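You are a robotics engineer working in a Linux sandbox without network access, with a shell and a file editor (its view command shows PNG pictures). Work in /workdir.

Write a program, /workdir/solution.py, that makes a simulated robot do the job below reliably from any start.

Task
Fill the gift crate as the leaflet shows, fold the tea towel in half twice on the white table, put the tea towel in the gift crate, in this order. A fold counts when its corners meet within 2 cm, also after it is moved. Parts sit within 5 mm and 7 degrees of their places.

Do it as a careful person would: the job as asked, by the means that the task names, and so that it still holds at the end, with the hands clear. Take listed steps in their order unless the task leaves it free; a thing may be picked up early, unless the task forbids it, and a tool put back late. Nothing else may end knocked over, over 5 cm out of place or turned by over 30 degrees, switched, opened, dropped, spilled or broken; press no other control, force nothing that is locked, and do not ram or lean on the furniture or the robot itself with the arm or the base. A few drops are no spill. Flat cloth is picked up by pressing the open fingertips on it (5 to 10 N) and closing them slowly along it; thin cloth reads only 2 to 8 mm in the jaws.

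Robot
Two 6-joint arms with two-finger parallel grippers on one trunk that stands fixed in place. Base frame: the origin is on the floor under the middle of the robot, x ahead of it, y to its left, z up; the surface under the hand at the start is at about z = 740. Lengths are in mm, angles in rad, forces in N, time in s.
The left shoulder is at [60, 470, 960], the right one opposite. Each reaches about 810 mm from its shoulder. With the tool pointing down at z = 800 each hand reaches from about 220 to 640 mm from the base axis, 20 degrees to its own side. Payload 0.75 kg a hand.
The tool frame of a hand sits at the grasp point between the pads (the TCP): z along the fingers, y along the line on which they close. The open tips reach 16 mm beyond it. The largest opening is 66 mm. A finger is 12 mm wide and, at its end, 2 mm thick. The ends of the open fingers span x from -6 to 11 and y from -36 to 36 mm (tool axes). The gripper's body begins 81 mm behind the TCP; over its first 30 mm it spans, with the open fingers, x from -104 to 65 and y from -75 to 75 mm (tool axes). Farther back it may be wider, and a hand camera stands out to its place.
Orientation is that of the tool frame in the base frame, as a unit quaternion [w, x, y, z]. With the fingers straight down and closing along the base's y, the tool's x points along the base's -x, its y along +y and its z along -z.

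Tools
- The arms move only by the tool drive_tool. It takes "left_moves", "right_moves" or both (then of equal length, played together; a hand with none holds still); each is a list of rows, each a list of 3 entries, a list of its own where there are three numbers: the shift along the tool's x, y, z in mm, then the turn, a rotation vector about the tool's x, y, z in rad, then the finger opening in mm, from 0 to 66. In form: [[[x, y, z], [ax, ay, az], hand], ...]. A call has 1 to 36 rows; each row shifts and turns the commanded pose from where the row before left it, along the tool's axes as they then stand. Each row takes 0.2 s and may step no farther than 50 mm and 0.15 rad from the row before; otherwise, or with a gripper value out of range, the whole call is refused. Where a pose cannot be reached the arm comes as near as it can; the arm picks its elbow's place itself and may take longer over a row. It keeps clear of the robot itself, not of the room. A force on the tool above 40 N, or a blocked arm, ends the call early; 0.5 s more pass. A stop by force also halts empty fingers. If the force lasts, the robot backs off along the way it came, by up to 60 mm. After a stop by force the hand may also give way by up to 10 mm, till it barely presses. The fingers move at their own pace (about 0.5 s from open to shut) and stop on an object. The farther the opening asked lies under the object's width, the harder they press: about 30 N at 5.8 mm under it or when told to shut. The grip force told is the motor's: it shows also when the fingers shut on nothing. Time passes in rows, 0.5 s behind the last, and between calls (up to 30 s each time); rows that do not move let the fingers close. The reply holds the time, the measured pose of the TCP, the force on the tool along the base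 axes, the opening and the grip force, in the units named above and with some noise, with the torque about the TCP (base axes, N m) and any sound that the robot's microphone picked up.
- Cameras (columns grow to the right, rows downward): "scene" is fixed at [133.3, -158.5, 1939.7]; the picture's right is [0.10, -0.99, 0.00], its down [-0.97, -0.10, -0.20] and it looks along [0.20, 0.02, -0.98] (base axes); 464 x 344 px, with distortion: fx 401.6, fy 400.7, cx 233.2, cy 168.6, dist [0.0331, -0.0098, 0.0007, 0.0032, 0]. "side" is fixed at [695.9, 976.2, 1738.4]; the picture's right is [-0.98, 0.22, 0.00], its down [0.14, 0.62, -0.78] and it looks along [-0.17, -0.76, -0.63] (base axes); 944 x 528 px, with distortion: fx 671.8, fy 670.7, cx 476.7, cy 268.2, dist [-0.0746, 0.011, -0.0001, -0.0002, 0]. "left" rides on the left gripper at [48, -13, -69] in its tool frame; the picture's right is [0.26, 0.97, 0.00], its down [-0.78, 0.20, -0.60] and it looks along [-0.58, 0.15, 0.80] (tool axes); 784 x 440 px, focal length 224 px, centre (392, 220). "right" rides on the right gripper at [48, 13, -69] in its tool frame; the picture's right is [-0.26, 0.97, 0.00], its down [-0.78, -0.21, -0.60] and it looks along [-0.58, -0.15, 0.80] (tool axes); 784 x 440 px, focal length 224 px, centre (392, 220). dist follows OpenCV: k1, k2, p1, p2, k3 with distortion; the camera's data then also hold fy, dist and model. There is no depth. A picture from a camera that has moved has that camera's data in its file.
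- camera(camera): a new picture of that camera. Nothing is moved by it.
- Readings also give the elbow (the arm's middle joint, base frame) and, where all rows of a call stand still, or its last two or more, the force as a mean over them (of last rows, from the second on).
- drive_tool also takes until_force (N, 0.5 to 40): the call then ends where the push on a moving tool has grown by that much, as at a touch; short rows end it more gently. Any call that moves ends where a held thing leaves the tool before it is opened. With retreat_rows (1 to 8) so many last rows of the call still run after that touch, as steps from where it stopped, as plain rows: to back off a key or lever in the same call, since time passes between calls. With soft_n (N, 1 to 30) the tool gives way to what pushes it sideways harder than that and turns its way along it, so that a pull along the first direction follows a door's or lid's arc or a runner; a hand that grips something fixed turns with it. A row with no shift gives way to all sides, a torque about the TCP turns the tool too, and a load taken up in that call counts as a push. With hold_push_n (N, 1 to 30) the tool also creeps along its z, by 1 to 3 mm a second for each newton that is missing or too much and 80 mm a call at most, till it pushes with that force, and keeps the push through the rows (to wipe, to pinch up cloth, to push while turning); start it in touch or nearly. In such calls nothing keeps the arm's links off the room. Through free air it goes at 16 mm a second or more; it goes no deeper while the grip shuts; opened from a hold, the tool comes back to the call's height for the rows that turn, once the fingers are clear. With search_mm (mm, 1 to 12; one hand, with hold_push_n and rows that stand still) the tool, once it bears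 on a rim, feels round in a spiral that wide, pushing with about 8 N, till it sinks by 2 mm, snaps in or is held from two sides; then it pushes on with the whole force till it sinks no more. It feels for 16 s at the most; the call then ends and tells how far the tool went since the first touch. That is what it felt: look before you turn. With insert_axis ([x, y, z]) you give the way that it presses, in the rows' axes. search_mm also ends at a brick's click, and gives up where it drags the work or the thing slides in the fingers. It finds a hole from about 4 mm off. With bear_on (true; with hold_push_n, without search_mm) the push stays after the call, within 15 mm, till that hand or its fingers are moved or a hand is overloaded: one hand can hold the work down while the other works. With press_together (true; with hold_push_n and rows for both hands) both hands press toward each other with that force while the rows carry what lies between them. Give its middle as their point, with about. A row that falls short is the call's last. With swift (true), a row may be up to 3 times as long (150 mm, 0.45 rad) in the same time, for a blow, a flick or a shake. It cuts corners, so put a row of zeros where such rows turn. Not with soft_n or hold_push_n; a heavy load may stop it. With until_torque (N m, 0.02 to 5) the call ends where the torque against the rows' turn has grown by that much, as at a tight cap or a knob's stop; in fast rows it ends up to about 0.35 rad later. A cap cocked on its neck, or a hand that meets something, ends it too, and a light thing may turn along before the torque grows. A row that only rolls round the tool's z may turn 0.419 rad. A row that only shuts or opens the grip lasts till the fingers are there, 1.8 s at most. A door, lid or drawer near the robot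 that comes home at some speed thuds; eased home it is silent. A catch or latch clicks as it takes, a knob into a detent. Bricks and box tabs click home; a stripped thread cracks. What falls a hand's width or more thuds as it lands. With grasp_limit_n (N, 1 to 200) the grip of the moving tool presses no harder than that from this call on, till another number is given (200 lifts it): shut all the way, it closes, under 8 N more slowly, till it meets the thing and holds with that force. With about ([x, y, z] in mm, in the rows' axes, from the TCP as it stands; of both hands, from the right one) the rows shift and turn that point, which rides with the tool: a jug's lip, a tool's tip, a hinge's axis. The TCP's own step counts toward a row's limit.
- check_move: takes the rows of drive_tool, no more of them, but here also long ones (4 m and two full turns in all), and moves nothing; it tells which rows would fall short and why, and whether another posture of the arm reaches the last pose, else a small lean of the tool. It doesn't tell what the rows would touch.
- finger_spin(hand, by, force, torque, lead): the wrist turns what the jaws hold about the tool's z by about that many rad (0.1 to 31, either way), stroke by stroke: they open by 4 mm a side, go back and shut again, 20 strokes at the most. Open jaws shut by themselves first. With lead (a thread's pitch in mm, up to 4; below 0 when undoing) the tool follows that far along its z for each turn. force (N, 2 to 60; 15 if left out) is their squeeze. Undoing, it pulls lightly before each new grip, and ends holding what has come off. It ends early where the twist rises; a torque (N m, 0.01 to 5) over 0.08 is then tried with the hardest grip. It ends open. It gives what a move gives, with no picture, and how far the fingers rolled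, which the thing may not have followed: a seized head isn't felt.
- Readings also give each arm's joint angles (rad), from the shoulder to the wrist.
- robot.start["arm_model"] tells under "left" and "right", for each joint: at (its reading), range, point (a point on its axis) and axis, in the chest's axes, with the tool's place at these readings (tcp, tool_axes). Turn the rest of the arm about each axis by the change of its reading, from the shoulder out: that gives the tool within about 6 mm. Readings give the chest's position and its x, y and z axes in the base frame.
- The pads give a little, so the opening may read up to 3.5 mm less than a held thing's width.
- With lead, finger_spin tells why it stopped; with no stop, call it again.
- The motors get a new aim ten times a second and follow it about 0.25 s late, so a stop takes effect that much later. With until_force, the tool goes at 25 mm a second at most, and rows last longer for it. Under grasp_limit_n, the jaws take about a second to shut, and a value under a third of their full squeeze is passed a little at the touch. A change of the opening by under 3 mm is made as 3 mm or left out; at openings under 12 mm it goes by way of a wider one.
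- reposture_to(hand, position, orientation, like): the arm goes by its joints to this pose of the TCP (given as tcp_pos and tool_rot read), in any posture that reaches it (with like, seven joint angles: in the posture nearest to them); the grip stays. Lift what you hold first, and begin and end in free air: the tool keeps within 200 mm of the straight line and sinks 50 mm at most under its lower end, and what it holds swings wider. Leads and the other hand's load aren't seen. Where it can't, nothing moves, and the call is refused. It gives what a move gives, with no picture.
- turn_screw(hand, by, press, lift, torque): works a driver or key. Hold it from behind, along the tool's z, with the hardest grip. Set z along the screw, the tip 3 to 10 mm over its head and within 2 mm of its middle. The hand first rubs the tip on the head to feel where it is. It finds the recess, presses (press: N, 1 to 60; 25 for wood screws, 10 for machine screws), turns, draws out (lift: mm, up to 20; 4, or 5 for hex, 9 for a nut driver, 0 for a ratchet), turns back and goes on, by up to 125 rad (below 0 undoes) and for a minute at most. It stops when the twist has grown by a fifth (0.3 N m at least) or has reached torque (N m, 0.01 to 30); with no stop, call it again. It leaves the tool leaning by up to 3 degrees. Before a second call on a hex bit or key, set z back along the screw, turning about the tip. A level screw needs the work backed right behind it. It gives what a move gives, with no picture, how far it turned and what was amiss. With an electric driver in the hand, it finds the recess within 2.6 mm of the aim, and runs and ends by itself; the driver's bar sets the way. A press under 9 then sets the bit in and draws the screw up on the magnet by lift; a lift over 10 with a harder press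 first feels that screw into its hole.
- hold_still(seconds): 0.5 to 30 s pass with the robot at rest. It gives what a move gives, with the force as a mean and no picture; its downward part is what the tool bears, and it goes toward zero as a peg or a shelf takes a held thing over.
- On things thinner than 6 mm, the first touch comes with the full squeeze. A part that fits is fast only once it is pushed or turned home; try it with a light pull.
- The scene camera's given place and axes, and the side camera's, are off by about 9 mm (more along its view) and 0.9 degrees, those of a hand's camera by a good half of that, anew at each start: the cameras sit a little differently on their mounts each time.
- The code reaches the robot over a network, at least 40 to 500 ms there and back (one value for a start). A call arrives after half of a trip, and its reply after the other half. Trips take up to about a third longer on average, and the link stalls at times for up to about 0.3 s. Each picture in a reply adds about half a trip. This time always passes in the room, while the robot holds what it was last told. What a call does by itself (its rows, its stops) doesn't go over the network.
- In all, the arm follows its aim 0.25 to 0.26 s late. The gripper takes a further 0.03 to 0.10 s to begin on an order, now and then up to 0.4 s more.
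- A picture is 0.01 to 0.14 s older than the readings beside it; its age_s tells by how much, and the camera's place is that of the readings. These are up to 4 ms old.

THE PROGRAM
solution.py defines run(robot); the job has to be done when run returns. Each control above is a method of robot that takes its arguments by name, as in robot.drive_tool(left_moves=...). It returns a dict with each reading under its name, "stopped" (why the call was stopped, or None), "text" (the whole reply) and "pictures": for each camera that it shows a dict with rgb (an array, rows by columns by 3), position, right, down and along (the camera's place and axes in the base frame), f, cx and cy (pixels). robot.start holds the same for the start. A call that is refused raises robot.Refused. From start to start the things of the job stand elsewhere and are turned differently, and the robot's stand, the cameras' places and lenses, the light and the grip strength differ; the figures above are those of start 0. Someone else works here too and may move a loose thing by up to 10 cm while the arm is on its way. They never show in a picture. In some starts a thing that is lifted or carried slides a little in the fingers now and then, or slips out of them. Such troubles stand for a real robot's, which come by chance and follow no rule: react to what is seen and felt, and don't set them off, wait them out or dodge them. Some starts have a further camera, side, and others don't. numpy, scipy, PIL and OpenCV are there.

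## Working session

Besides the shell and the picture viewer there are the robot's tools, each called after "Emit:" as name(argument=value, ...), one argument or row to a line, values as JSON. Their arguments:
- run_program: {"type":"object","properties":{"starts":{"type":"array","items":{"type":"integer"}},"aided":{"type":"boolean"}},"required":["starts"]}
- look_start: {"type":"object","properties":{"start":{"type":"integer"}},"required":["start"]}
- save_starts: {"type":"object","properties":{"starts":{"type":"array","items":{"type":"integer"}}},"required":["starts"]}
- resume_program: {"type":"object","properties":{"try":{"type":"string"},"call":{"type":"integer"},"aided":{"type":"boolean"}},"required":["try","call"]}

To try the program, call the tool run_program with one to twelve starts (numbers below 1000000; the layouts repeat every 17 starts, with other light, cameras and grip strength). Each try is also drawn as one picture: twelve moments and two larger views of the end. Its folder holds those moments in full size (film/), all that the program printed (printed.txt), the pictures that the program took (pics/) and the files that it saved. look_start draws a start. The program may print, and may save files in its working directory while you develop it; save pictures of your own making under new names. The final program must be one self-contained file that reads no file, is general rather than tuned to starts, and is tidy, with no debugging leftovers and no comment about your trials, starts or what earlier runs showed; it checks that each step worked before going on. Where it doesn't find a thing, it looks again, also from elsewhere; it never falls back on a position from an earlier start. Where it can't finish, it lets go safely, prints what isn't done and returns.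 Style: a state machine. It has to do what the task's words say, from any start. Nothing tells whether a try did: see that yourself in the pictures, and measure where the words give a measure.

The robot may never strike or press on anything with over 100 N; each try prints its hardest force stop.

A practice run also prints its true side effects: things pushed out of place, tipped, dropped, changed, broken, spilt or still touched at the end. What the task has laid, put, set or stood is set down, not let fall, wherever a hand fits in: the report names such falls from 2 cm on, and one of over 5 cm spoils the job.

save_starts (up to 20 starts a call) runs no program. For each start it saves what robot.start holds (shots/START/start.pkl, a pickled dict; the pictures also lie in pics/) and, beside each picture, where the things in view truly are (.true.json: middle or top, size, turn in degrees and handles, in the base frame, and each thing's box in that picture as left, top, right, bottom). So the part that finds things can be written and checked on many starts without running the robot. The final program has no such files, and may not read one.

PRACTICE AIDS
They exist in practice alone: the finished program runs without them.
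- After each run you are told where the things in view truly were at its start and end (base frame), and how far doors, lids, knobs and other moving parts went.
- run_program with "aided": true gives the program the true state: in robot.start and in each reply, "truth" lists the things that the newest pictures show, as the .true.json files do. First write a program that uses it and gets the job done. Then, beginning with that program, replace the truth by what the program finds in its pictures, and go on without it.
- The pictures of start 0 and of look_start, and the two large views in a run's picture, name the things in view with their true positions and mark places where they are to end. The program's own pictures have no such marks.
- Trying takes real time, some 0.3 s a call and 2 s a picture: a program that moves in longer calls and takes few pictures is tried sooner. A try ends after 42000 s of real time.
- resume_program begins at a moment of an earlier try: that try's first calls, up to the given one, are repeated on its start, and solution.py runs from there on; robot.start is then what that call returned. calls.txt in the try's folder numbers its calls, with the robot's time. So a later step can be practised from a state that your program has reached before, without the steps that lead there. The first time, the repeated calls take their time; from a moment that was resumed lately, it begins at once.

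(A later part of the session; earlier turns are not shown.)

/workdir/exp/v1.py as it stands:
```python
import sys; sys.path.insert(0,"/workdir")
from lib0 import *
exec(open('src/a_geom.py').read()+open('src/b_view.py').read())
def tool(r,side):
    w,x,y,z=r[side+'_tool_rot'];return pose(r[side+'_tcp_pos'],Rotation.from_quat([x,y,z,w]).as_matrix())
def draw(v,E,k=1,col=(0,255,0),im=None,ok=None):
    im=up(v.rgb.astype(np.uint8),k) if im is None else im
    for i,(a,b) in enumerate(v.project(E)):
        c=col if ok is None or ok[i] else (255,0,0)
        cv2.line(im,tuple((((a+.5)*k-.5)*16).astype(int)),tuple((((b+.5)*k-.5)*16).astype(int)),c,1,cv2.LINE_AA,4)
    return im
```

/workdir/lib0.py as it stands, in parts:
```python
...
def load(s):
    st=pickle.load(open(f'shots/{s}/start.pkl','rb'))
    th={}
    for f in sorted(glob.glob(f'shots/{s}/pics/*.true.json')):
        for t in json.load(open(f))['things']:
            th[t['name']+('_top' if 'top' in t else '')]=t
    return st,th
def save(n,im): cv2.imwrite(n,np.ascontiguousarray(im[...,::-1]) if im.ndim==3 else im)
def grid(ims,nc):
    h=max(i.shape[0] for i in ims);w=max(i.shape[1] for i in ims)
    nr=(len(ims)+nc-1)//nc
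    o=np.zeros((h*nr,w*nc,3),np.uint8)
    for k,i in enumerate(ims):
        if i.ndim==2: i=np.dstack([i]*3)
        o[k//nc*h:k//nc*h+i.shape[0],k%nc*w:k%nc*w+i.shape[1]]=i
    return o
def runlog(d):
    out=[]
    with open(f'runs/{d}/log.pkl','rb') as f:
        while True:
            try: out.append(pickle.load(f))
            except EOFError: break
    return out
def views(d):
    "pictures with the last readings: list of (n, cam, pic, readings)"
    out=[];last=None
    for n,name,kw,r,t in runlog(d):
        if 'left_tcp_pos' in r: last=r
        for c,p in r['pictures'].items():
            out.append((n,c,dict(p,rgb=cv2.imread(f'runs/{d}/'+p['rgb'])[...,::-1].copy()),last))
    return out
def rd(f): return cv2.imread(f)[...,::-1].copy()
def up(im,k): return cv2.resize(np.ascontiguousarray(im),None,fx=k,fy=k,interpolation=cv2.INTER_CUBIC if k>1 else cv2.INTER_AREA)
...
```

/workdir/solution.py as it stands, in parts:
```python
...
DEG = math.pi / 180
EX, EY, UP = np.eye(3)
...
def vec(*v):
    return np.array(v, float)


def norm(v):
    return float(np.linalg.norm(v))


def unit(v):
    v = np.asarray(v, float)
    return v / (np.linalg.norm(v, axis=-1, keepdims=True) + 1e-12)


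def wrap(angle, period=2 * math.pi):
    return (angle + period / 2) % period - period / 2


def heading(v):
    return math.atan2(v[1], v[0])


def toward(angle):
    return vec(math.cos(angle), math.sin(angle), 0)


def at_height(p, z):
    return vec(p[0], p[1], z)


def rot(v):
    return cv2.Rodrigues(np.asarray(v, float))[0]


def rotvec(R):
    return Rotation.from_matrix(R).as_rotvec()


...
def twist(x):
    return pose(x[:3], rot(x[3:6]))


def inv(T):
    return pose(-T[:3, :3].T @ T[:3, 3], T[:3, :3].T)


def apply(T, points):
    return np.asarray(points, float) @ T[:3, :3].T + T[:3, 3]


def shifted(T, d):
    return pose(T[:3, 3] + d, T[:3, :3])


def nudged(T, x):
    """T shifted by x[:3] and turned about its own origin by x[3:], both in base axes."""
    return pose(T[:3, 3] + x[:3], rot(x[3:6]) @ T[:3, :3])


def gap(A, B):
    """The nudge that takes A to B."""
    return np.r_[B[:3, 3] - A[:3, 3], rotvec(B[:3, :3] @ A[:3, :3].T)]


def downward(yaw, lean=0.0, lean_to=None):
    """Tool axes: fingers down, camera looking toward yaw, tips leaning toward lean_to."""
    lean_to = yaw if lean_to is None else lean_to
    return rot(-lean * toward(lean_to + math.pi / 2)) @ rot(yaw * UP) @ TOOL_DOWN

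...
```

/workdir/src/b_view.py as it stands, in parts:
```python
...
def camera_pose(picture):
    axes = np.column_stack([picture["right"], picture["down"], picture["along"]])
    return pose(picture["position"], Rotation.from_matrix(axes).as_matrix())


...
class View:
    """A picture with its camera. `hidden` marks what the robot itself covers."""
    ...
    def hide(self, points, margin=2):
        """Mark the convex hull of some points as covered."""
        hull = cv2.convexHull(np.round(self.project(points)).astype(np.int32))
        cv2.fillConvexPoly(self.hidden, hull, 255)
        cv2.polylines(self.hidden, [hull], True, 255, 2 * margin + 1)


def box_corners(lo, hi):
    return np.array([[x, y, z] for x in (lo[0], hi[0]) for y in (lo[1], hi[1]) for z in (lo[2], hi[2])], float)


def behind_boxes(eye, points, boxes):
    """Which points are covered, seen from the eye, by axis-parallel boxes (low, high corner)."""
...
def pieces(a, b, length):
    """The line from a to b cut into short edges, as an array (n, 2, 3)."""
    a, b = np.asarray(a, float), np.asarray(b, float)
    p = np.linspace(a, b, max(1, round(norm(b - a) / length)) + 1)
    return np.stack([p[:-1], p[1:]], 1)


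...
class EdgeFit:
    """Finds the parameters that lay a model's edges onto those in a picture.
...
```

```bash
cd /workdir && cat > src/c_arm.py <<'E'


# --------------------------------------------------------------------------
# The arms: kinematics, shape, and the error between reading and true pose
# --------------------------------------------------------------------------

TABLE = 740.0
OPEN = 66.0
TIP = vec(3, 0, 16)  # middle of the fingertips in the tool frame
FLANGE = np.array([[0.0, 0, 1], [0, 1, 0], [-1, 0, 0]])

# One finger in the tool frame, y counted from its pad: straight edges and convex parts.
FINGER_EDGES = [((-2.1, 0.33, 14.7), (-23.6, 6.3, -44.7)), ((7.0, 0.1, 17.95), (-0.2, 0.0, 17.7)),
                ((14.9, 14.75, -12.0), (8.9, 2.35, 17.2)), ((8.0, 2.2, -21.9), (11.3, 4.2, -39.6)),
                ((11.5, 5.9, -50.95), (2.0, 6.2, -50.75))]
FINGER_PARTS = [
    [(9, 0, 18), (-1, 0, 18), (9, 2, 18), (19, 4, -37), (20, 26, -37), (-26, 7, -50), (-26, 26, -50)],
    [(x, y, z) for x, z in ((20, -36), (28, -44), (30, -50), (19, -70), (-26, -50), (-26, -70)) for y in (5, 27)]]
# The rest of the hand as boxes in the tool frame.
HAND_BOXES = [((-32, -75, -111), (42, 75, -81)), ((-104, -26, -135), (-32, 26, -81)),
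              ((38, -22, -95), (65, 22, -66)), ((-35, -42, -225), (35, 42, -111))]

# Joint zeros, place and tilt of the arm's foot, and the camera's seat: how far each may be off.
ARM_SPREAD = np.r_[vec(0.8, 0.7, 0.7, 2.5, 1.8, 2.5) * DEG, 7, 7, 7, vec(0.15, 0.15) * DEG,
                   3.5, 3.5, 3.5, vec(0.35, 0.35, 0.35) * DEG]


class Arm:
    def __init__(self, side, start):
        model = start["arm_model"][side]
        self.side = side
        self.outward = 1 if side == "left" else -1
        self.signs = vec(-self.outward, 1, 1, -self.outward, 1, -self.outward)
        points = np.array(model["point"])
        self.shoulder = points[1] + start["chest position"]
        self.upper, self.fore = norm(points[3] - points[1]), norm(points[5] - points[3])
        self.hand = norm(model["tcp"] - points[5])
        self.limits = np.delete(np.array(model["range"]), 2, 0)
        at = np.delete(model["at"], 2) * self.signs
        elbow = points[3] - points[1]
        self.crook = math.atan2(elbow @ toward(at[0]), elbow[2]) - at[1]
        self.error = np.zeros(len(ARM_SPREAD))
        self.read(start)
        self.seat = inv(self.reading) @ camera_pose(start["pictures"][side])
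        self.command, self.trim, self.opening = self.reading, np.zeros(6), self.width

    def read(self, reply):
        w, x, y, z = reply[self.side + "_tool_rot"]
        self.reading = pose(reply[self.side + "_tcp_pos"], Rotation.from_quat([x, y, z, w]).as_matrix())
        self.joints = np.delete(reply[self.side + "_joint angles"], 2) * self.signs
        self.force = np.array(reply[self.side + "_force"])
        self.width = reply[self.side + "_width"]

    def links(self, q):
        """Elbow, wrist and tool pose for joint angles."""
        R = rot(q[0] * UP)
        elbow = self.shoulder + R @ rot((q[1] + self.crook) * EY)[:, 2] * self.upper
        R = R @ rot((q[1] + q[2] - math.pi / 2) * EY)
        wrist = elbow + R[:, 0] * self.fore
        R = R @ rot(q[3] * EX) @ rot(q[4] * EY)
        return elbow, wrist, pose(wrist + R[:, 0] * self.hand, R @ rot(q[5] * EX) @ FLANGE)

    def solve(self, T, slack=12.0, margin=0.12):
        """Joint angles for a tool pose, or None where it is out of easy reach."""
        w = T[:3, 3] - T[:3, 2] * self.hand - self.shoulder
        d = norm(w)
        if not 130 < d < self.upper + self.fore - slack:
            return None
        rise = math.asin(w[2] / d)
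        lift = rise + math.acos((self.upper ** 2 + d * d - self.fore ** 2) / (2 * self.upper * d))
        pitch = math.acos((self.fore ** 2 + d * d - self.upper ** 2) / (2 * self.fore * d)) - rise
        M = (rot(heading(w) * UP) @ rot(pitch * EY)).T @ T[:3, :3] @ FLANGE.T
        q = vec(heading(w), math.pi / 2 - lift - self.crook, pitch + lift + self.crook,
                math.atan2(M[1, 0], -M[2, 0]), math.acos(min(1, M[0, 0])), math.atan2(M[0, 1], M[0, 2]))
        inside = np.all((q > self.limits[:, 0] + margin) & (q < self.limits[:, 1] - margin))
        return q if inside and q[4] > 2 * margin else None

    def deviation(self, q, error):
        """The motion that takes the pose read at these joint angles to the true one."""
        foot = pose(self.shoulder) @ twist(np.r_[error[6:11], 0]) @ pose(-self.shoulder)
        return foot @ self.links(q + error[:6])[2] @ inv(self.links(q)[2])

    def deviation_at(self, reading):
        q = self.solve(reading, 0.01, -1)
        return self.deviation(self.joints if q is None else q, self.error)

    def true(self, reading):
        return self.deviation_at(reading) @ reading

    def aim(self, T):
        """What must be read for the tool to be truly at T."""
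        reading = T
        for _ in range(3):
            reading = inv(self.deviation_at(reading)) @ T
        return reading

    @property
    def pose(self):
        return self.deviation(self.joints, self.error) @ self.reading

    @property
    def goal(self):
        """The true pose that the arm was last sent to."""
        return self.true(nudged(self.command, -self.trim))

    @property
    def camera(self):
        return nudged(self.seat, self.error[11:])

    def parts(self):
        """Convex parts of the whole arm as it stands."""
        elbow, wrist, _ = self.links(self.joints)
        cube = box_corners((-36,) * 3, (36,) * 3)
        local = fingers(FINGER_PARTS, self.width) + [box_corners(*box) for box in HAND_BOXES]
        T = self.pose
        return [apply(T, part) for part in local] + [np.vstack([elbow + cube, end + cube])
                                                     for end in (wrist, self.shoulder)]


def fingers(shapes, width):
    """Shapes of one finger, placed for both fingers at an opening."""
    return [(np.array(shape) + EY * width / 2) * (1, side, 1) for side in (-1, 1) for shape in shapes]


class Path:
    """Rows for one arm, as true poses with finger openings."""

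    def __init__(self, arm):
        self.arm, self.rows = arm, []
        self.end, self.opening, self.trim = arm.goal, arm.opening, arm.trim

    def add(self, T):
        self.end = T
        self.rows.append((nudged(self.arm.aim(T), self.trim), self.opening))
        return self

    def open(self, opening):
        """Set the opening for the rows that follow."""
        self.opening = float(np.clip(opening, 0, OPEN))
        return self

    def wait(self, rows):
        for _ in range(rows):
            self.add(self.end)
        return self

    def line(self, T, step=40.0, rows=None):
        """Straight to T, at most `step` mm a row."""
        first, way = self.end, gap(self.end, T)
        rows = max(rows or 1, math.ceil(max(norm(way[:3]) / step, norm(way[3:]) / min(0.13, step / 150))))
        for i in range(rows):
            self.add(nudged(first, way * (i + 1) / rows))
        return self

    def by(self, d, step=40.0):
        return self.line(shifted(self.end, d), step)

    def swing(self, T, step=90.0):
        """To T with all joints turning evenly."""
        arm = self.arm
        first = arm.aim(self.end)
        q0, q1 = arm.solve(first, 0.01, -1), arm.solve(arm.aim(T), 0.01, -1)
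        if q1 is None:
            return self.line(T)
        q0 = arm.joints if q0 is None else q0
        track = [arm.links(q0 + (q1 - q0) * s)[2] for s in np.linspace(0, 1, 9)]
        effort = max(max(norm(g[:3]), 300 * norm(g[3:])) for g in map(gap, track, track[1:]))
        rows = math.ceil(8 * effort / step + 0.01)
        for s in np.arange(1, rows + 1) / rows:
            self.rows.append((nudged(arm.links(q0 + (q1 - q0) * s)[2], self.trim * (1 - s)), self.opening))
        self.end, self.trim = T, np.zeros(6)
        return self
E
cat > src/d_rig.py <<'E'


# --------------------------------------------------------------------------
# Calibration while working: every sighting of a standing thing ties the cameras together
# --------------------------------------------------------------------------

SCENE_SPREAD = np.r_[6, 6, 10, vec(0.6, 0.6, 0.6) * DEG]
SIGHTING_NOISE = np.r_[0.6, 0.6, 0.6, vec(0.15, 0.15, 0.15) * DEG]


class Unknown:
    def __init__(self, size):
        self.error = np.zeros(size)


class Landmark(Unknown):
    """A thing that stands level and still."""

    def __init__(self, place, yaw):
        super().__init__(3)
        self.first = pose(place, rot(yaw * UP))

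    def placed(self, error):
        return nudged(self.first, vec(error[0], error[1], 0, 0, 0, error[2]))

    @property
    def pose(self):
        return self.placed(self.error)


class Survey:
    """Least squares over the `error` of all that is registered."""

    def __init__(self):
        self.slots, self.spread, self.facts = {}, np.zeros(0), []

    def register(self, owner, spread):
        self.slots[owner] = np.arange(len(spread)) + len(self.spread)
        self.spread = np.r_[self.spread, spread]
        return owner

    def landmark(self, T, z=TABLE):
        return self.register(Landmark(at_height(T[:3, 3], z), heading(T[:3, 0])), (60, 60, 0.3))

    def add(self, owners, residual):
        """Add a fact: residual(*errors of the owners) should be zero, with unit variance."""
        self.facts.append({"owners": owners, "residual": residual, "at": None})
        for _ in range(3):
            self.solve()

    def linearise(self, fact, index, x):
        cuts = np.cumsum([len(owner.error) for owner in fact["owners"]])[:-1]
        values = [fact["residual"](*np.split(y * self.spread[index], cuts))
                  for y in np.vstack([x, x + 1e-3 * np.eye(len(x))])]
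        fact.update(at=x, value=values[0], slope=(np.array(values[1:]) - values[0]).T / 1e-3)

    def solve(self):
        x = np.concatenate([owner.error for owner in self.slots]) / self.spread
        normal, pull = np.eye(len(x)), -x
        for fact in self.facts:
            index = np.concatenate([self.slots[owner] for owner in fact["owners"]])
            fresh = fact["at"] is None
            if fresh or abs(x[index] - fact["at"]).max() > 0.4:
                self.linearise(fact, index, x[index])
            miss = fact["value"] + fact["slope"] @ (x[index] - fact["at"])
            weight = 0.1 if fresh else 1 / (1 + miss @ miss / 25)
            normal[np.ix_(index, index)] += weight * fact["slope"].T @ fact["slope"]
            pull[index] -= weight * fact["slope"].T @ miss
        x = (x + np.linalg.solve(normal, pull)) * self.spread
        for owner, index in self.slots.items():
            owner.error = x[index]


def whitener(info, vague, noise):
    """The matrix that scales a miss to unit variance."""
    covariance = np.linalg.inv(info + np.diag(vague ** -2.0)) + np.diag(noise ** 2)
    return np.linalg.inv(np.linalg.cholesky(covariance))


# --------------------------------------------------------------------------
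# The robot: moving and looking in true coordinates
# --------------------------------------------------------------------------

class Rig:
    def __init__(self, robot):
        self.robot = robot
        self.survey = Survey()
        self.left, self.right = self.arms = [Arm(side, robot.start) for side in ("left", "right")]
        self.scene = self.survey.register(Unknown(6), SCENE_SPREAD)
        for arm in self.arms:
            self.survey.register(arm, ARM_SPREAD)
            self.anchor(arm)
            self.seat_camera(self.view(arm, robot.start["pictures"][arm.side]), 1.0)

    def anchor(self, arm):
        """The fingertips lie within some millimetres of where they are read."""
        q, tip = arm.joints, arm.reading[:3, 3]
        self.survey.add([arm], lambda error: (apply(arm.deviation(q, error), tip) - tip) / 5)

    def seat_camera(self, view, scale=0.3):
        """Learn from the fingers in a picture how the hand's camera sits."""
        arm = view.arm
        seat = arm.camera
        outline = np.concatenate([pieces(a, b, 5) for a, b in FINGER_EDGES])
        one, other = fingers([outline], arm.width)
        edges = np.concatenate([one, other[:, ::-1]])
        fit = EdgeFit(View(view.picture, seat), lambda x: apply(seat @ inv(nudged(seat, x)), edges),
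                      LIGHTER, ARM_SPREAD[11:] * scale, contrast=0.1)
        if fit.share > 0.5:
            found = nudged(seat, fit.x)
            scaled = whitener(3 * fit.info, 10 * ARM_SPREAD[11:], 0.03 * ARM_SPREAD[11:])
            self.survey.add([arm], lambda error: scaled @ gap(found, nudged(arm.seat, error[11:])))

    def view(self, arm, picture):
        view = View(picture)
        told = view.T
        view.arm, view.picture = arm, picture
        if arm is None:
            view.owner, view.placed = self.scene, lambda error: nudged(told, error)
        else:
            q, reading = arm.joints, told @ inv(arm.seat)
            view.owner = arm
            view.placed = lambda error: arm.deviation(q, error) @ reading @ nudged(arm.seat, error[11:])
            arm.reading = reading
        view.T = view.placed(view.owner.error)
        for other in self.arms:
            for part in other.parts()[:4 if other is arm else None]:
                if other is arm or ((part - view.eye) @ view.T[:3, 2]).min() > 5:
                    view.hide(part, 1 if arm is None else 3)
        return view

    def look(self, arm=None):
        """A new picture from an arm's camera, or from the scene camera."""
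        name = "scene" if arm is None else arm.side
        return self.view(arm, self.robot.camera(camera=name)["pictures"][name])

    def sighted(self, view, mark, fit):
        """Tell the survey that a rigid fit in this view shows the landmark."""
        scaled = whitener(fit.info, np.r_[50, 50, 50, 0.3, 0.3, 0.3], SIGHTING_NOISE)
        before, after = pose(-fit.pivot) @ view.T, inv(fit.pose) @ pose(fit.pivot)

        def residual(camera_error, mark_error):
            return scaled @ gap(np.eye(4), before @ inv(view.placed(camera_error)) @ mark.placed(mark_error) @ after)
        self.survey.add([view.owner, mark], residual)
        corrected = view.placed(view.owner.error)
        fit.pose, view.T = corrected @ inv(view.T) @ fit.pose, corrected

    def run(self, *paths, **options):
        """Play paths together. Returns why they were stopped, or None."""
        paths = [path for path in paths if path.rows]
        total = max((len(path.rows) for path in paths), default=0)
        for first in range(0, total, 36):
            moves, swift = {}, False
            for path in paths:
                arm, rows = path.arm, []
                for i in range(first, min(first + 36, total)):
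                    T, opening = path.rows[min(i, len(path.rows) - 1)]
                    step = inv(arm.command) @ T
                    shift, turn = step[:3, 3], rotvec(step[:3, :3])
                    swift |= norm(shift) > 49.9 or norm(turn) > 0.149
                    rows.append([np.round(shift, 4).tolist(), np.round(turn, 6).tolist(), opening])
                    arm.command, arm.opening = T, opening
                moves[arm.side + "_moves"], arm.trim = rows, path.trim
            reply = self.robot.drive_tool(**moves, **options, **({"swift": True} if swift else {}))
            for arm in self.arms:
                arm.read(reply)
            for path in paths:
                lag = gap(path.arm.command, path.arm.reading)
                if reply["stopped"] or "hold_push_n" in options or norm(lag[:3]) > 40 or norm(lag[3:]) > 0.12:
                    path.arm.command, path.arm.trim = path.arm.reading, np.zeros(6)
            if reply["stopped"]:
                return reply["stopped"]
        return None

    def settle(self, *arms, within=1.5, tries=2):
        """Make up for sag and friction until the arms stand at their goals."""
        for attempt in range(tries):
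            paths = []
            for arm in arms:
                miss = gap(arm.pose, arm.goal)
                if norm(miss[:3]) > within or norm(miss[3:]) > within / 120:
                    path = Path(arm)
                    path.trim = arm.trim + miss * (0.9 if attempt == 0 else 0.7)
                    paths.append(path.wait(1))
            self.run(*paths)
E
cat > src/e_models.py <<'E'


# --------------------------------------------------------------------------
# The things of the job: their shapes, and finding them exactly in a picture
# --------------------------------------------------------------------------

def rectangle(lo, hi, z):
    """The four sides of a level rectangle, anticlockwise."""
    c = [(lo[0], lo[1], z), (hi[0], lo[1], z), (hi[0], hi[1], z), (lo[0], hi[1], z)]
    return list(zip(c, c[1:] + c[:1]))


class Shape:
    """Edges of a rigid thing with their tones, and the boxes that can cover them."""

    def __init__(self):
        self.edges, self.tones, self.boxes = np.zeros((0, 2, 3)), np.zeros((0, 3)), []

    def add(self, edges, tone):
        self.edges = np.concatenate([self.edges, edges])
        self.tones = np.vstack([self.tones, np.tile(tone, (len(edges), 1))])

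    def lines(self, lines, length, tone):
        for a, b in lines:
            self.add(pieces(a, b, length), tone)

    def fit(self, view, guess, shift, turn, pivot=None):
        """Fit the pose in all six ways; `shift` and `turn` are its spread about the pivot."""
        pivot = guess[:3, 3] if pivot is None else pivot

        def placed(x):
            return pose(pivot) @ twist(x) @ pose(-pivot) @ guess

        def seen(x):
            return ~behind_boxes(apply(inv(placed(x)), view.eye), self.edges.mean(1), self.boxes)
        spread = np.r_[np.ones(3) * shift, np.ones(3) * turn]
        fit = EdgeFit(view, lambda x: apply(placed(x), self.edges), self.tones, spread, seen)
        fit.pose, fit.pivot = placed(fit.x), pivot
        return fit


# The crate's frame lies on the table under its middle, with y toward the jars' bays.
CRATE_OUTER, CRATE_INNER, CRATE_RIM, CRATE_FLOOR = 133.0, 125.0, 40.0, 6.0
SLOT_Y, SOCKET_TOP = 68.0, 34.0
SOCKETS = {"dipper": vec(-108, 115.5, SOCKET_TOP), "spoon": vec(-108, 86.5, SOCKET_TOP)}
BAYS = {"red": vec(-67.75, 99, CRATE_FLOOR), "purple": vec(-13.25, 99, CRATE_FLOOR),
        "yellow": vec(41.25, 99, CRATE_FLOOR), "green": vec(96.2, 99, CRATE_FLOOR)}


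def crate_shape():
    shape, o, i = Shape(), CRATE_OUTER, CRATE_INNER
    shape.lines(rectangle((-o, -o), (o, o), CRATE_RIM), 22, ANY)
    shape.lines(rectangle((-o, -o), (o, o), 1), 44, ANY)
    shape.lines(rectangle((-i, -i), (i, i), CRATE_RIM), 21, DARKER)
    shape.boxes = [((-o, -o, 0), (o, -i, CRATE_RIM)), ((-o, i, 0), (o, o, CRATE_RIM)),
                   ((-o, -o, 0), (-i, o, CRATE_RIM)), ((i, -o, 0), (o, o, CRATE_RIM))]
    shape.walls = len(shape.edges)
    for x in -95 + 54.5 * np.arange(4):
        shape.boxes.append(((x - 1.6, 75, 0), (x + 1.6, i, 28)))
        shape.lines(rectangle(*shape.boxes[-1], 28)[1::2], 17, LIGHTER)
    for x in (-i, i - 7):
        for y in (SLOT_Y - 8.5, SLOT_Y + 3.5):
            shape.boxes.append(((x, y, 0), (x + 7, y + 5, 38)))
            shape.lines(rectangle(*shape.boxes[-1], 38), 10, LIGHTER)
    for top in SOCKETS.values():
        shape.add(arc(top, 8.75, 10), LIGHTER)
        shape.add(arc(top - UP, 4.0, 6), DARKER)
    return shape


CRATE = crate_shape()
E
sed -i 's/arc(top, 8.75, 10)/arc(top, 9, 10)/; s/arc(top - UP, 4.0, 6)/arc(top - UP, 4.1, 6)/' src/e_models.py
cat >> exp/logger.py <<'E'
_dbg = None
def dbg(*a):
    global _dbg
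    if _dbg is None: _dbg = open('dbg.txt', 'w')
    print('[%d %.0fs]' % (LOG.n, LOG.now), *[round(float(x), 2) if isinstance(x, (float, np.floating)) else x for x in a], file=_dbg, flush=True)
E
cat > exp/aid.py <<'E'

def g6(g): return np.r_[g[:3], g[3:] / DEG].round(1)
def calib(rig, robot):
    c = robot.truth['gift crate']; C = pose(at_height(c['centre'], 740), rot(c['yaw'] * DEG * UP))
    mark = rig.survey.landmark(C)
    rig.survey.add([mark], lambda e: e / vec(.4, .4, .005))
    for k, (dy, lean, z) in enumerate([(0, 0.2, 960), (0.7, 0.5, 930), (-0.7, 0.0, 950)]):
        ps = []
        for a in rig.arms:
            if a is rig.right:
                y = heading(C[:3, 3] - a.shoulder); T = pose(at_height(C[:3, 3] - toward(y + dy) * (60 + lean * 150), z), downward(y + dy, lean))
            else:
                T = pose((400 - 100 * dy, 160, z), downward(-1.5 + dy * .7, lean * .6))
            ps.append(Path(a).swing(T))
        rig.run(*ps)
        for a in rig.arms:
            v = rig.look(a); rig.seat_camera(v)
            f = CRATE.fit(v, mark.pose, 7, .06 if k == 0 else .03, a.pose[:3, 3]); dbg(a.side, f.count, f.share, g6(f.x))
            if f.share > .7: rig.sighted(v, mark, f)
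    return mark
def corners(robot): return np.array(robot.truth['tea towel']['own_corners'])
def tips(p, R): return pose(np.array(p, float) - R @ TIP, R)
E
cat > exp/e2.py <<'E'

def run(robot):
    rig = Rig(robot); L, R = rig.arms
    calib(rig, robot)
    for a in rig.arms: dbg(a.error / np.where(ARM_SPREAD < 1, DEG, 1))
    for i in range(8):
        r = robot.hold_still(seconds=0.5); R.read(r); dbg('still', g6(gap(R.command, R.reading)), R.force)
    c = corners(robot); mid = np.array(robot.truth['tea towel']['centre'])
    k = 0; d = unit(at_height(mid - c[k], 0)); p = at_height(c[k] + d * 15, 740)
    y = heading(p - L.shoulder); Rg = downward(y + wrap(heading(d) - y, math.pi), 0.45, y)
    rig.run(Path(L).open(35).swing(tips(p + 60 * UP, Rg)), Path(R).swing(pose((380, -250, 950), downward(1.5, 0.6))))
    rig.settle(L); rig.look(L); dbg(L.force)
    rig.run(Path(L).line(tips(p + 8 * UP, Rg))); dbg(apply(L.pose, TIP) - p, L.force)
    for z in (4, 0, -3, -6):
        rig.run(Path(L).line(tips(p + z * UP, Rg))); dbg(z, apply(L.pose, TIP) - p, L.force)
    rig.look(L)
    P = Path(L)
    for w in (26, 18, 10, 0, 0): P.open(w).wait(1)
    rig.run(P); dbg('width', L.width, L.force); rig.look(L)
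    dbg(rig.run(Path(L).by(vec(-40, 0, 120), 25)), L.width); rig.look(L)
    dbg(rig.run(Path(L).line(tips((430, 90, 1210), downward(-0.8, 1.3)), 30)), L.width)
    for a in (L, R, None): rig.look(a)
    robot.camera(camera='side'); dbg(robot.truth['tea towel'], apply(L.pose, TIP))
E
cat > build.sh <<'E'
#!/bin/bash
# build.sh            -> final solution ; build.sh exp/a.py exp/b.py -> dev build with logger
cd /workdir
if [ $# -eq 0 ]; then cat src/*.py > solution.py; else cat src/*.py "$@" exp/logger.py > solution.py; fi
python3 -c "import solution"
E
chmod +x build.sh; ./build.sh exp/aid.py exp/e2.py
```

```text
(no output)
```

Emit:
run_program(
  starts=[12,13],
  aided=true,
)

```text
start 12: the program ran to its end; ended at 47 s after 36 calls; force stops 0; side effects: tea towel is still touched; picture: runs/004_start12/film.png
truly, at the start (base frame, mm): gift crate middle [420.0, -261.0, 760.0], turned 86.0 degrees; crate divider middle [370.0, 301.0, 767.0], turned 155.0 degrees; rhubarb sauce jar middle [669.0, -303.0, 768.0], turned -103.0 degrees; chia jam jar middle [493.0, -14.0, 768.0], turned 96.0 degrees; maple syrup jar middle [608.0, -375.0, 768.0], turned -175.0 degrees; chutney jar middle [667.0, -202.0, 768.0], turned -43.0 degrees; jam spoon middle [547.0, 313.0, 804.0], turned -110.0 degrees; syrup dipper middle [528.0, 260.0, 800.0], turned -110.0 degrees; tea towel middle [434.0, 88.0, 760.0], its own corners [[555.0, 75.0, 741.0], [473.0, 128.0, 741.0], [287.0, 64.0, 741.0], [419.0, 140.0, 773.0]], 19% lying open; white table top [530.0, 0.0, 740.0], turned 90.0 degrees; gift crate top [450.0, -263.0, 746.0], turned -94.0 degrees; slotted block middle [370.0, 301.0, 749.0], turned -115.0 degrees; spoon holder middle [538.0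, 286.0, 760.0], turned -110.0 degrees; gift crate leaflet middle [707.0, 86.0, 873.0], turned -92.0 degrees
truly, at the end (base frame, mm): gift crate middle [420.0, -261.0, 760.0], turned 86.0 degrees; crate divider middle [370.0, 301.0, 767.0], turned 155.0 degrees; rhubarb sauce jar middle [669.0, -303.0, 768.0], turned -103.0 degrees; chia jam jar middle [493.0, -14.0, 768.0], turned 96.0 degrees; maple syrup jar middle [608.0, -375.0, 768.0], turned -175.0 degrees; chutney jar middle [667.0, -202.0, 768.0], turned -43.0 degrees; jam spoon middle [547.0, 313.0, 804.0], turned -110.0 degrees; syrup dipper middle [528.0, 260.0, 800.0], turned -110.0 degrees; tea towel middle [419.0, 95.0, 951.0], its own corners [[457.0, 57.0, 1188.0], [397.0, 51.0, 906.0], [391.0, 80.0, 741.0], [492.0, 102.0, 841.0]], 10% lying open; white table top [530.0, 0.0, 740.0], turned 90.0 degrees; gift crate top [450.0, -263.0, 746.0], turned -94.0 degrees; light switch rocker middle [834.0, 250.0, 1243.0], turned to 7.0 degrees (shut -7.0, open 7.0)
truly, parts that move: light switch rocker turns from -7 (shut) to 7 (open) degrees: 7 at the start, 7 to 7 on the way, 7 at the end
began 13:52:03
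ended 13:55:46 real 223 cpu 2 sim 45.2

start 13: the program ran to its end; ended at 30 s after 36 calls; force stops 0; side effects: none; picture: runs/004_start13/film.png
truly, at the start (base frame, mm): gift crate middle [393.0, -295.0, 760.0], turned -89.0 degrees; crate divider middle [424.0, 367.0, 767.0], turned -159.0 degrees; rhubarb sauce jar middle [538.0, -62.0, 768.0], turned 179.0 degrees; chia jam jar middle [479.0, 17.0, 768.0], turned 3.0 degrees; maple syrup jar middle [713.0, -369.0, 768.0], turned 68.0 degrees; chutney jar middle [739.0, -213.0, 768.0], turned 16.0 degrees; jam spoon middle [600.0, 311.0, 804.0], turned -106.0 degrees; syrup dipper middle [585.0, 257.0, 800.0], turned -106.0 degrees; tea towel middle [423.0, 82.0, 760.0], its own corners [[538.0, 86.0, 741.0], [462.0, 132.0, 741.0], [279.0, 41.0, 741.0], [401.0, 100.0, 778.0]], 19% lying open; white table top [530.0, 0.0, 740.0], turned 90.0 degrees; gift crate top [363.0, -295.0, 746.0], turned 91.0 degrees; slotted block middle [424.0, 367.0, 749.0], turned -69.0 degrees
truly, at the end (base frame, mm): gift crate middle [393.0, -295.0, 760.0], turned -89.0 degrees; crate divider middle [424.0, 367.0, 767.0], turned -159.0 degrees; rhubarb sauce jar middle [538.0, -62.0, 768.0], turned 179.0 degrees; chia jam jar middle [479.0, 17.0, 768.0], turned 3.0 degrees; maple syrup jar middle [713.0, -369.0, 768.0], turned 68.0 degrees; chutney jar middle [739.0, -213.0, 768.0], turned 16.0 degrees; jam spoon middle [600.0, 311.0, 804.0], turned -106.0 degrees; syrup dipper middle [585.0, 257.0, 800.0], turned -106.0 degrees; tea towel middle [422.0, 78.0, 758.0], its own corners [[536.0, 70.0, 741.0], [462.0, 133.0, 741.0], [278.0, 40.0, 741.0], [399.0, 98.0, 773.0]], 19% lying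 open; white table top [530.0, 0.0, 740.0], turned 90.0 degrees; gift crate top [363.0, -295.0, 746.0], turned 91.0 degrees; light switch rocker middle [834.0, 250.0, 1243.0], turned to 7.0 degrees (shut -7.0, open 7.0)
truly, parts that move: light switch rocker turns from -7 (shut) to 7 (open) degrees: 7 at the start, 7 to 7 on the way, 7 at the end
began 13:52:03
ended 13:53:58 real 115 cpu 2 sim 29.5
```

```bash
cd /workdir && cat runs/004_start12/dbg.txt | cut -c1-330; tail -18 runs/004_start13/dbg.txt | cut -c1-100; cat > show.py <<'E'
"show.py run ncols scale pat1 pat2 ... : grid of logged pictures"
import sys;from lib0 import *
run,nc,k=sys.argv[1],int(sys.argv[2]),float(sys.argv[3]);ims=[]
for p in sys.argv[4:]:
    if '_start' in p: run=p;continue
    fs=sorted(glob.glob(f'runs/{run}/im/*.png'))
    a,_,c=p.partition(':');lo,_,hi=a.partition('-');hi=hi or lo
    for f in fs:
        n=f.split('/')[-1]
        if int(lo)<=int(n.split('_')[0])<=int(hi) and c in n:
            im=rd(f);im=np.clip(im*min(2,200/np.percentile(im,90)),0,255).astype(np.uint8);im=up(im,k*440/im.shape[0]);cv2.putText(im,n[:-4],(3,15),0,.5,(255,255,0),1);ims.append(im)
save('tmp/a.png',grid(ims,nc))
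E
python3 show.py 004_start12 3 0.7 19-36 004_start13 19-30; python3 -c "
from lib0 import *
print([(n,name[0],r.get('time_s'),round(t)) for n,name,kw,r,t in runlog('004_start12')][17:])"
```

```text
[2 2s] left 172 0.78 [ 0.3 -1.1 -1.   0.1  0.4  3. ]
[3 2s] right 117 1.0 [-1.5  1.5 -1.7  1.7 -0.1 -1.3]
[5 5s] left 47 0.83 [-1.4 -1.3  0.2  0.   0.1  0.3]
[6 5s] right 99 0.97 [-0.1 -0.8 -0.1  0.2 -0.2 -0.1]
[8 8s] left 169 0.72 [-0.3 -0.3  0.2  0.  -0.2  0. ]
[9 8s] right 135 1.0 [-0.2  1.5  0.2 -0.2 -0.1  0. ]
[9 8s] [ 0.   -0.02  0.01 -0.07 -0.07  3.08  0.06  1.5   0.71 -0.01 -0.    1.96 -0.52  2.54 -0.36  0.35  0.06]
[9 8s] [ 0.34 -0.09  0.19 -1.53  0.8  -0.38  3.43  2.45  2.7  -0.03  0.03  1.56  2.   -3.01 -0.    0.17 -0.04]
[10 11s] still [ 0.2 -1.3  0.6 -0.  -0.1  0.1] [-3.8 -1.9 -0.4]
[11 12s] still [ 0.3 -1.2  0.8 -0.  -0.1  0.1] [-2.8 -1.4 -1. ]
[12 14s] still [ 0.5 -1.1  0.9 -0.  -0.1  0.1] [-2.9 -1.7 -1.2]
[13 15s] still [ 0.7 -1.   1.  -0.  -0.1  0.1] [-1.5 -1.2  0.5]
[14 16s] still [ 0.9 -0.8  1.3 -0.  -0.2  0.1] [-1.  -1.7 -0.3]
[15 18s] still [ 1.  -0.7  1.4 -0.  -0.2  0.1] [-2.5 -1.6  0.5]
[16 19s] still [ 1.1 -0.7  1.4 -0.  -0.2  0.1] [-2.5 -1.7 -0.1]
[17 20s] still [ 1.2 -0.6  1.5 -0.  -0.2  0.1] [-1.8 -0.7 -1. ]
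[21 25s] [-0.3  0.4  2. ]
[22 27s] [ 0.57 -1.53 11.77] [-4.   2.9  7.5]
[23 28s] 4 [ 1.85 -2.82 11.52] [-5.5  3.4 11.1]
[24 29s] 0 [ 3.82 -4.26 11.57] [-3.4  3.1 12.7]
[25 30s] -3 [ 4.55 -5.12 11.29] [-6.2  5.  16.4]
[26 31s] -6 [ 5.39 -5.66 11.41] [-5.8  4.3 17.9]
[28 39s] width 2.5 [-2.6  2.6 12.4]
[30 41s] None 1.9
[32 45s] None 1.9
[36 45s] {'name': 'tea towel', 'centre': [421.0, 93.0, 950.0], 'corners': [[352.0, 102.0, 748.0], [407.0, 34.0, 796.0], [500.0, 102.0, 843.0], [443.0, 173.0, 819.0]], 'top_z': 1194.0, 'own_corners': [[456.0, 57.0, 1188.0], [398.0, 54.0, 906.0], [389.0, 82.0, 741.0], [500.0, 102.0, 843.0]], 'lies_open': 0.1} [ 427.37   90.44 1191
[10 8s] still [-0.8 -0.8  0.4 -0.  -0.6  0.2] [-2.7 -1.3 -0.8]
[11 9s] still [-0.6 -0.7  0.5 -0.  -0.6  0.2] [-2.4 -1.7 -0.9]
[12 10s] still [-0.5 -0.6  0.7 -0.  -0.6  0.2] [-1.4 -2.2 -0.9]
[13 11s] still [-0.4 -0.6  0.8 -0.  -0.6  0.2] [-2.  -1.1  0.2]
[14 12s] still [-0.3 -0.5  0.8 -0.  -0.6  0.2] [-2.3 -2.1 -1. ]
[15 13s] still [-0.3 -0.8  0.7 -0.  -0.6  0.2] [-2.7 -2.7 -0.4]
[16 14s] still [-0.2 -0.8  0.8 -0.  -0.6  0.2] [-2.5 -0.7 -0.2]
[17 15s] still [-0.1 -0.7  0.8 -0.  -0.6  0.2] [-2.3 -1.6  0. ]
[21 19s] [ 2.1 -2.4  0.9]
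[22 20s] [ 0.23 -1.04 12.45] [-1.1 -0.4  4.8]
[23 20s] 4 [ 1.22 -1.66 11.66] [-2.7  2.7  9.2]
[24 21s] 0 [ 2.19 -2.69 11.81] [-2.5  2.5 12.4]
[25 22s] -3 [ 3.53 -3.59 11.28] [-5.5  4.9 16.3]
[26 23s] -6 [ 4.35 -4.47 11.3 ] [-4.2  4.  18. ]
[28 25s] width 0.0 [ 1.   0.6 12.1]
[30 26s] None 0.0
[32 30s] None 0.0
[36 30s] {'name': 'tea towel', 'centre': [422.0, 78.0, 758.0], 'corners': [[278.0, 40.0, 741.0], [53
[(17, 'h', 20.3, 45), (18, 'd', 22.9, 50), (19, 'd', 23.9, 53), (20, 'd', 24.9, 55), (21, 'c', None, 57), (22, 'd', 26.7, 62), (23, 'd', 27.8, 71), (24, 'd', 28.8, 82), (25, 'd', 29.9, 94), (26, 'd', 31.0, 104), (27, 'c', None, 109), (28, 'd', 38.7, 170), (29, 'c', None, 175), (30, 'd', 41.2, 191), (31, 'c', None, 193), (32, 'd', 45.2, 210), (33, 'c', None, 213), (34, 'c', None, 217), (35, 'c', None, 220), (36, 'c', None, 223)]
```

View /workdir/tmp/a.png

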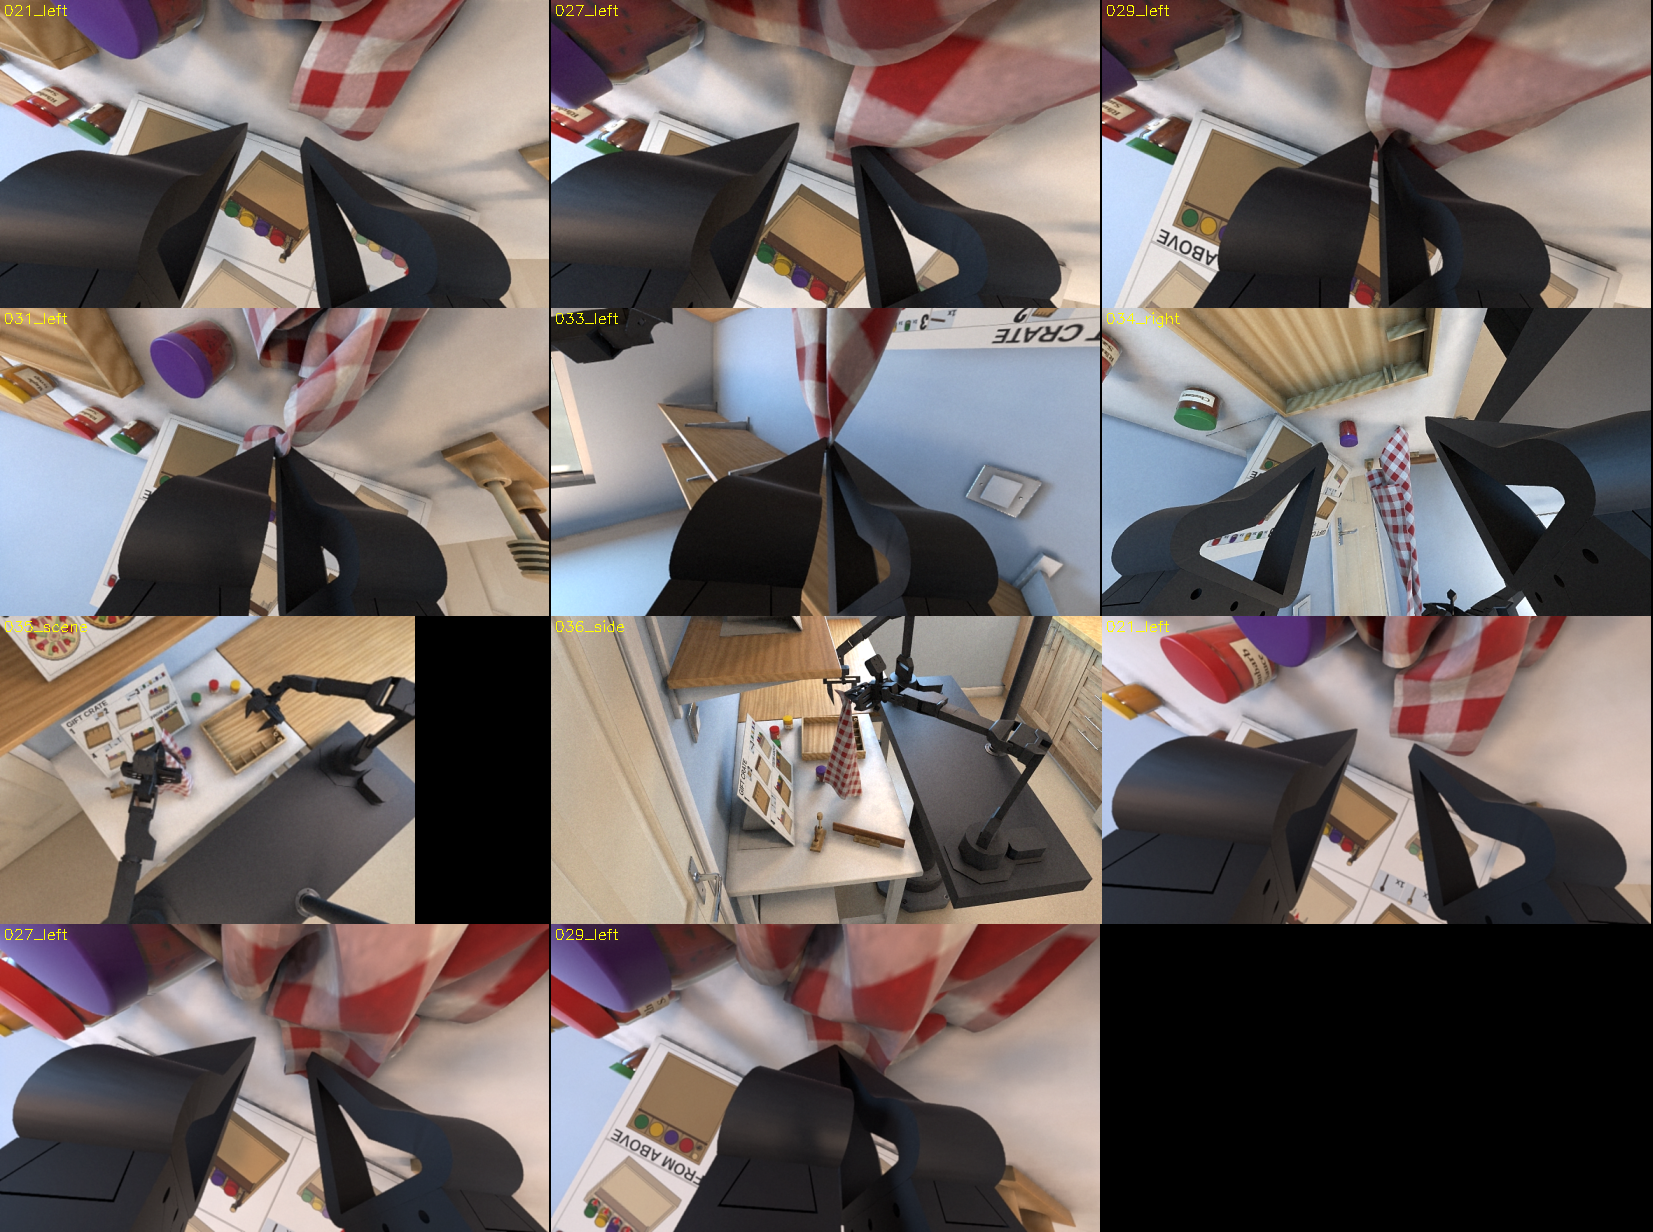

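```bash
cd /workdir
cat >> exp/logger.py <<'E'
_views = []
_look = Rig.look
def _look2(self, arm=None):
    v = _look(self, arm); v.n = LOG.n
    _views.append((LOG.n, v.placed, v.owner, v.T.copy(), np.packbits(v.hidden > 0), None if arm is None else arm.pose)); return v
Rig.look = _look2
_run2 = run
def run(robot):
    try: _run2(robot)
    finally: _pk.dump({n: (pl(o.error), T, h, P) for n, pl, o, T, h, P in _views}, open('views.pkl', 'wb'))
E
cat > exp/v2.py <<'E'
import sys; sys.path.insert(0,"/workdir")
from lib0 import *
for _f in sorted(glob.glob('src/*.py')): exec(compile(open(_f).read(),_f,'exec'))
exec('def tool'+open('exp/v1.py').read().split('def tool')[1])
def g6(g): return np.r_[g[:3], g[3:] / DEG].round(1)
def calviews(d,final=True,only=None):
    "dict n -> calibrated View (with .cam .tool .truth .read)"
    C=pickle.load(open(f'runs/{d}/views.pkl','rb'));out={};th={}
    for n,name,kw,r,t in runlog(d):
        if 'left_tcp_pos' in r:last=r
        for t in r.get('truth') or []: th[t['name']+('_top' if 'top' in t else '')]=t
        if n in C and (only is None or n in only):
            (c,p),=r['pictures'].items();p=dict(p,rgb=rd(f'runs/{d}/'+p['rgb']));v=View(p,C[n][0 if final else 1]);v.picture=p
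            v.hidden=np.unpackbits(C[n][2])[:v.hidden.size].reshape(v.hidden.shape)*255;v.cam=c;v.arm=None if c=='scene' else c;v.tool=C[n][3];v.truth=dict(th);v.read=last;v.n=n;out[n]=v
    return out
def tpose(t,z=740): return pose(at_height(t['centre'],z),rot(t['yaw']*DEG*UP))
def bright(im): return np.clip(im*min(2.5,200/np.percentile(im,90)),0,255).astype(np.uint8)
E
cat > exp/e3.py <<'E'

def run(robot):
    rig = Rig(robot); L, R = rig.arms
    rig.run(*[Path(a).swing(pose((270, a.outward * 720, 1000), downward(-a.outward * 0.3))) for a in rig.arms])
    rig.look()
    rig.run(Path(L).swing(pose((370, 330, 980), downward(0.0, -0.1))), Path(R).swing(pose((400, -330, 1000), downward(0.2))))
    rig.look(L); rig.look(R)
    mark = calib(rig, robot)
    th = robot.truth
    d = th['crate divider']; c = np.array(d['centre']); y = wrap(d['yaw'] * DEG, math.pi)
    rig.run(Path(L).swing(tips(c - toward(y) * 100 + 80 * UP, downward(y, 0.4))), Path(R).swing(pose((500, -100, 950), downward(0.5, 0.15))))
    rig.look(L); rig.look(R)
    for k, (u, j) in enumerate((('jam spoon', 'maple syrup jar'), ('syrup dipper', 'rhubarb sauce jar'))):
        c = np.array(th[u]['centre']); y = heading(c - L.shoulder); p = np.array(th[j]['centre']); y2 = heading(p - R.shoulder)
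        rig.run(Path(L).swing(tips(at_height(c, 865) - toward(y) * 45, downward(y, 0.6))), Path(R).swing(tips(at_height(p, 840) - toward(y2) * 25, downward(y2, 0.5))))
        rig.look(L); rig.look(R)
E
./build.sh exp/aid.py exp/e3.py
```

```text
(no output)
```

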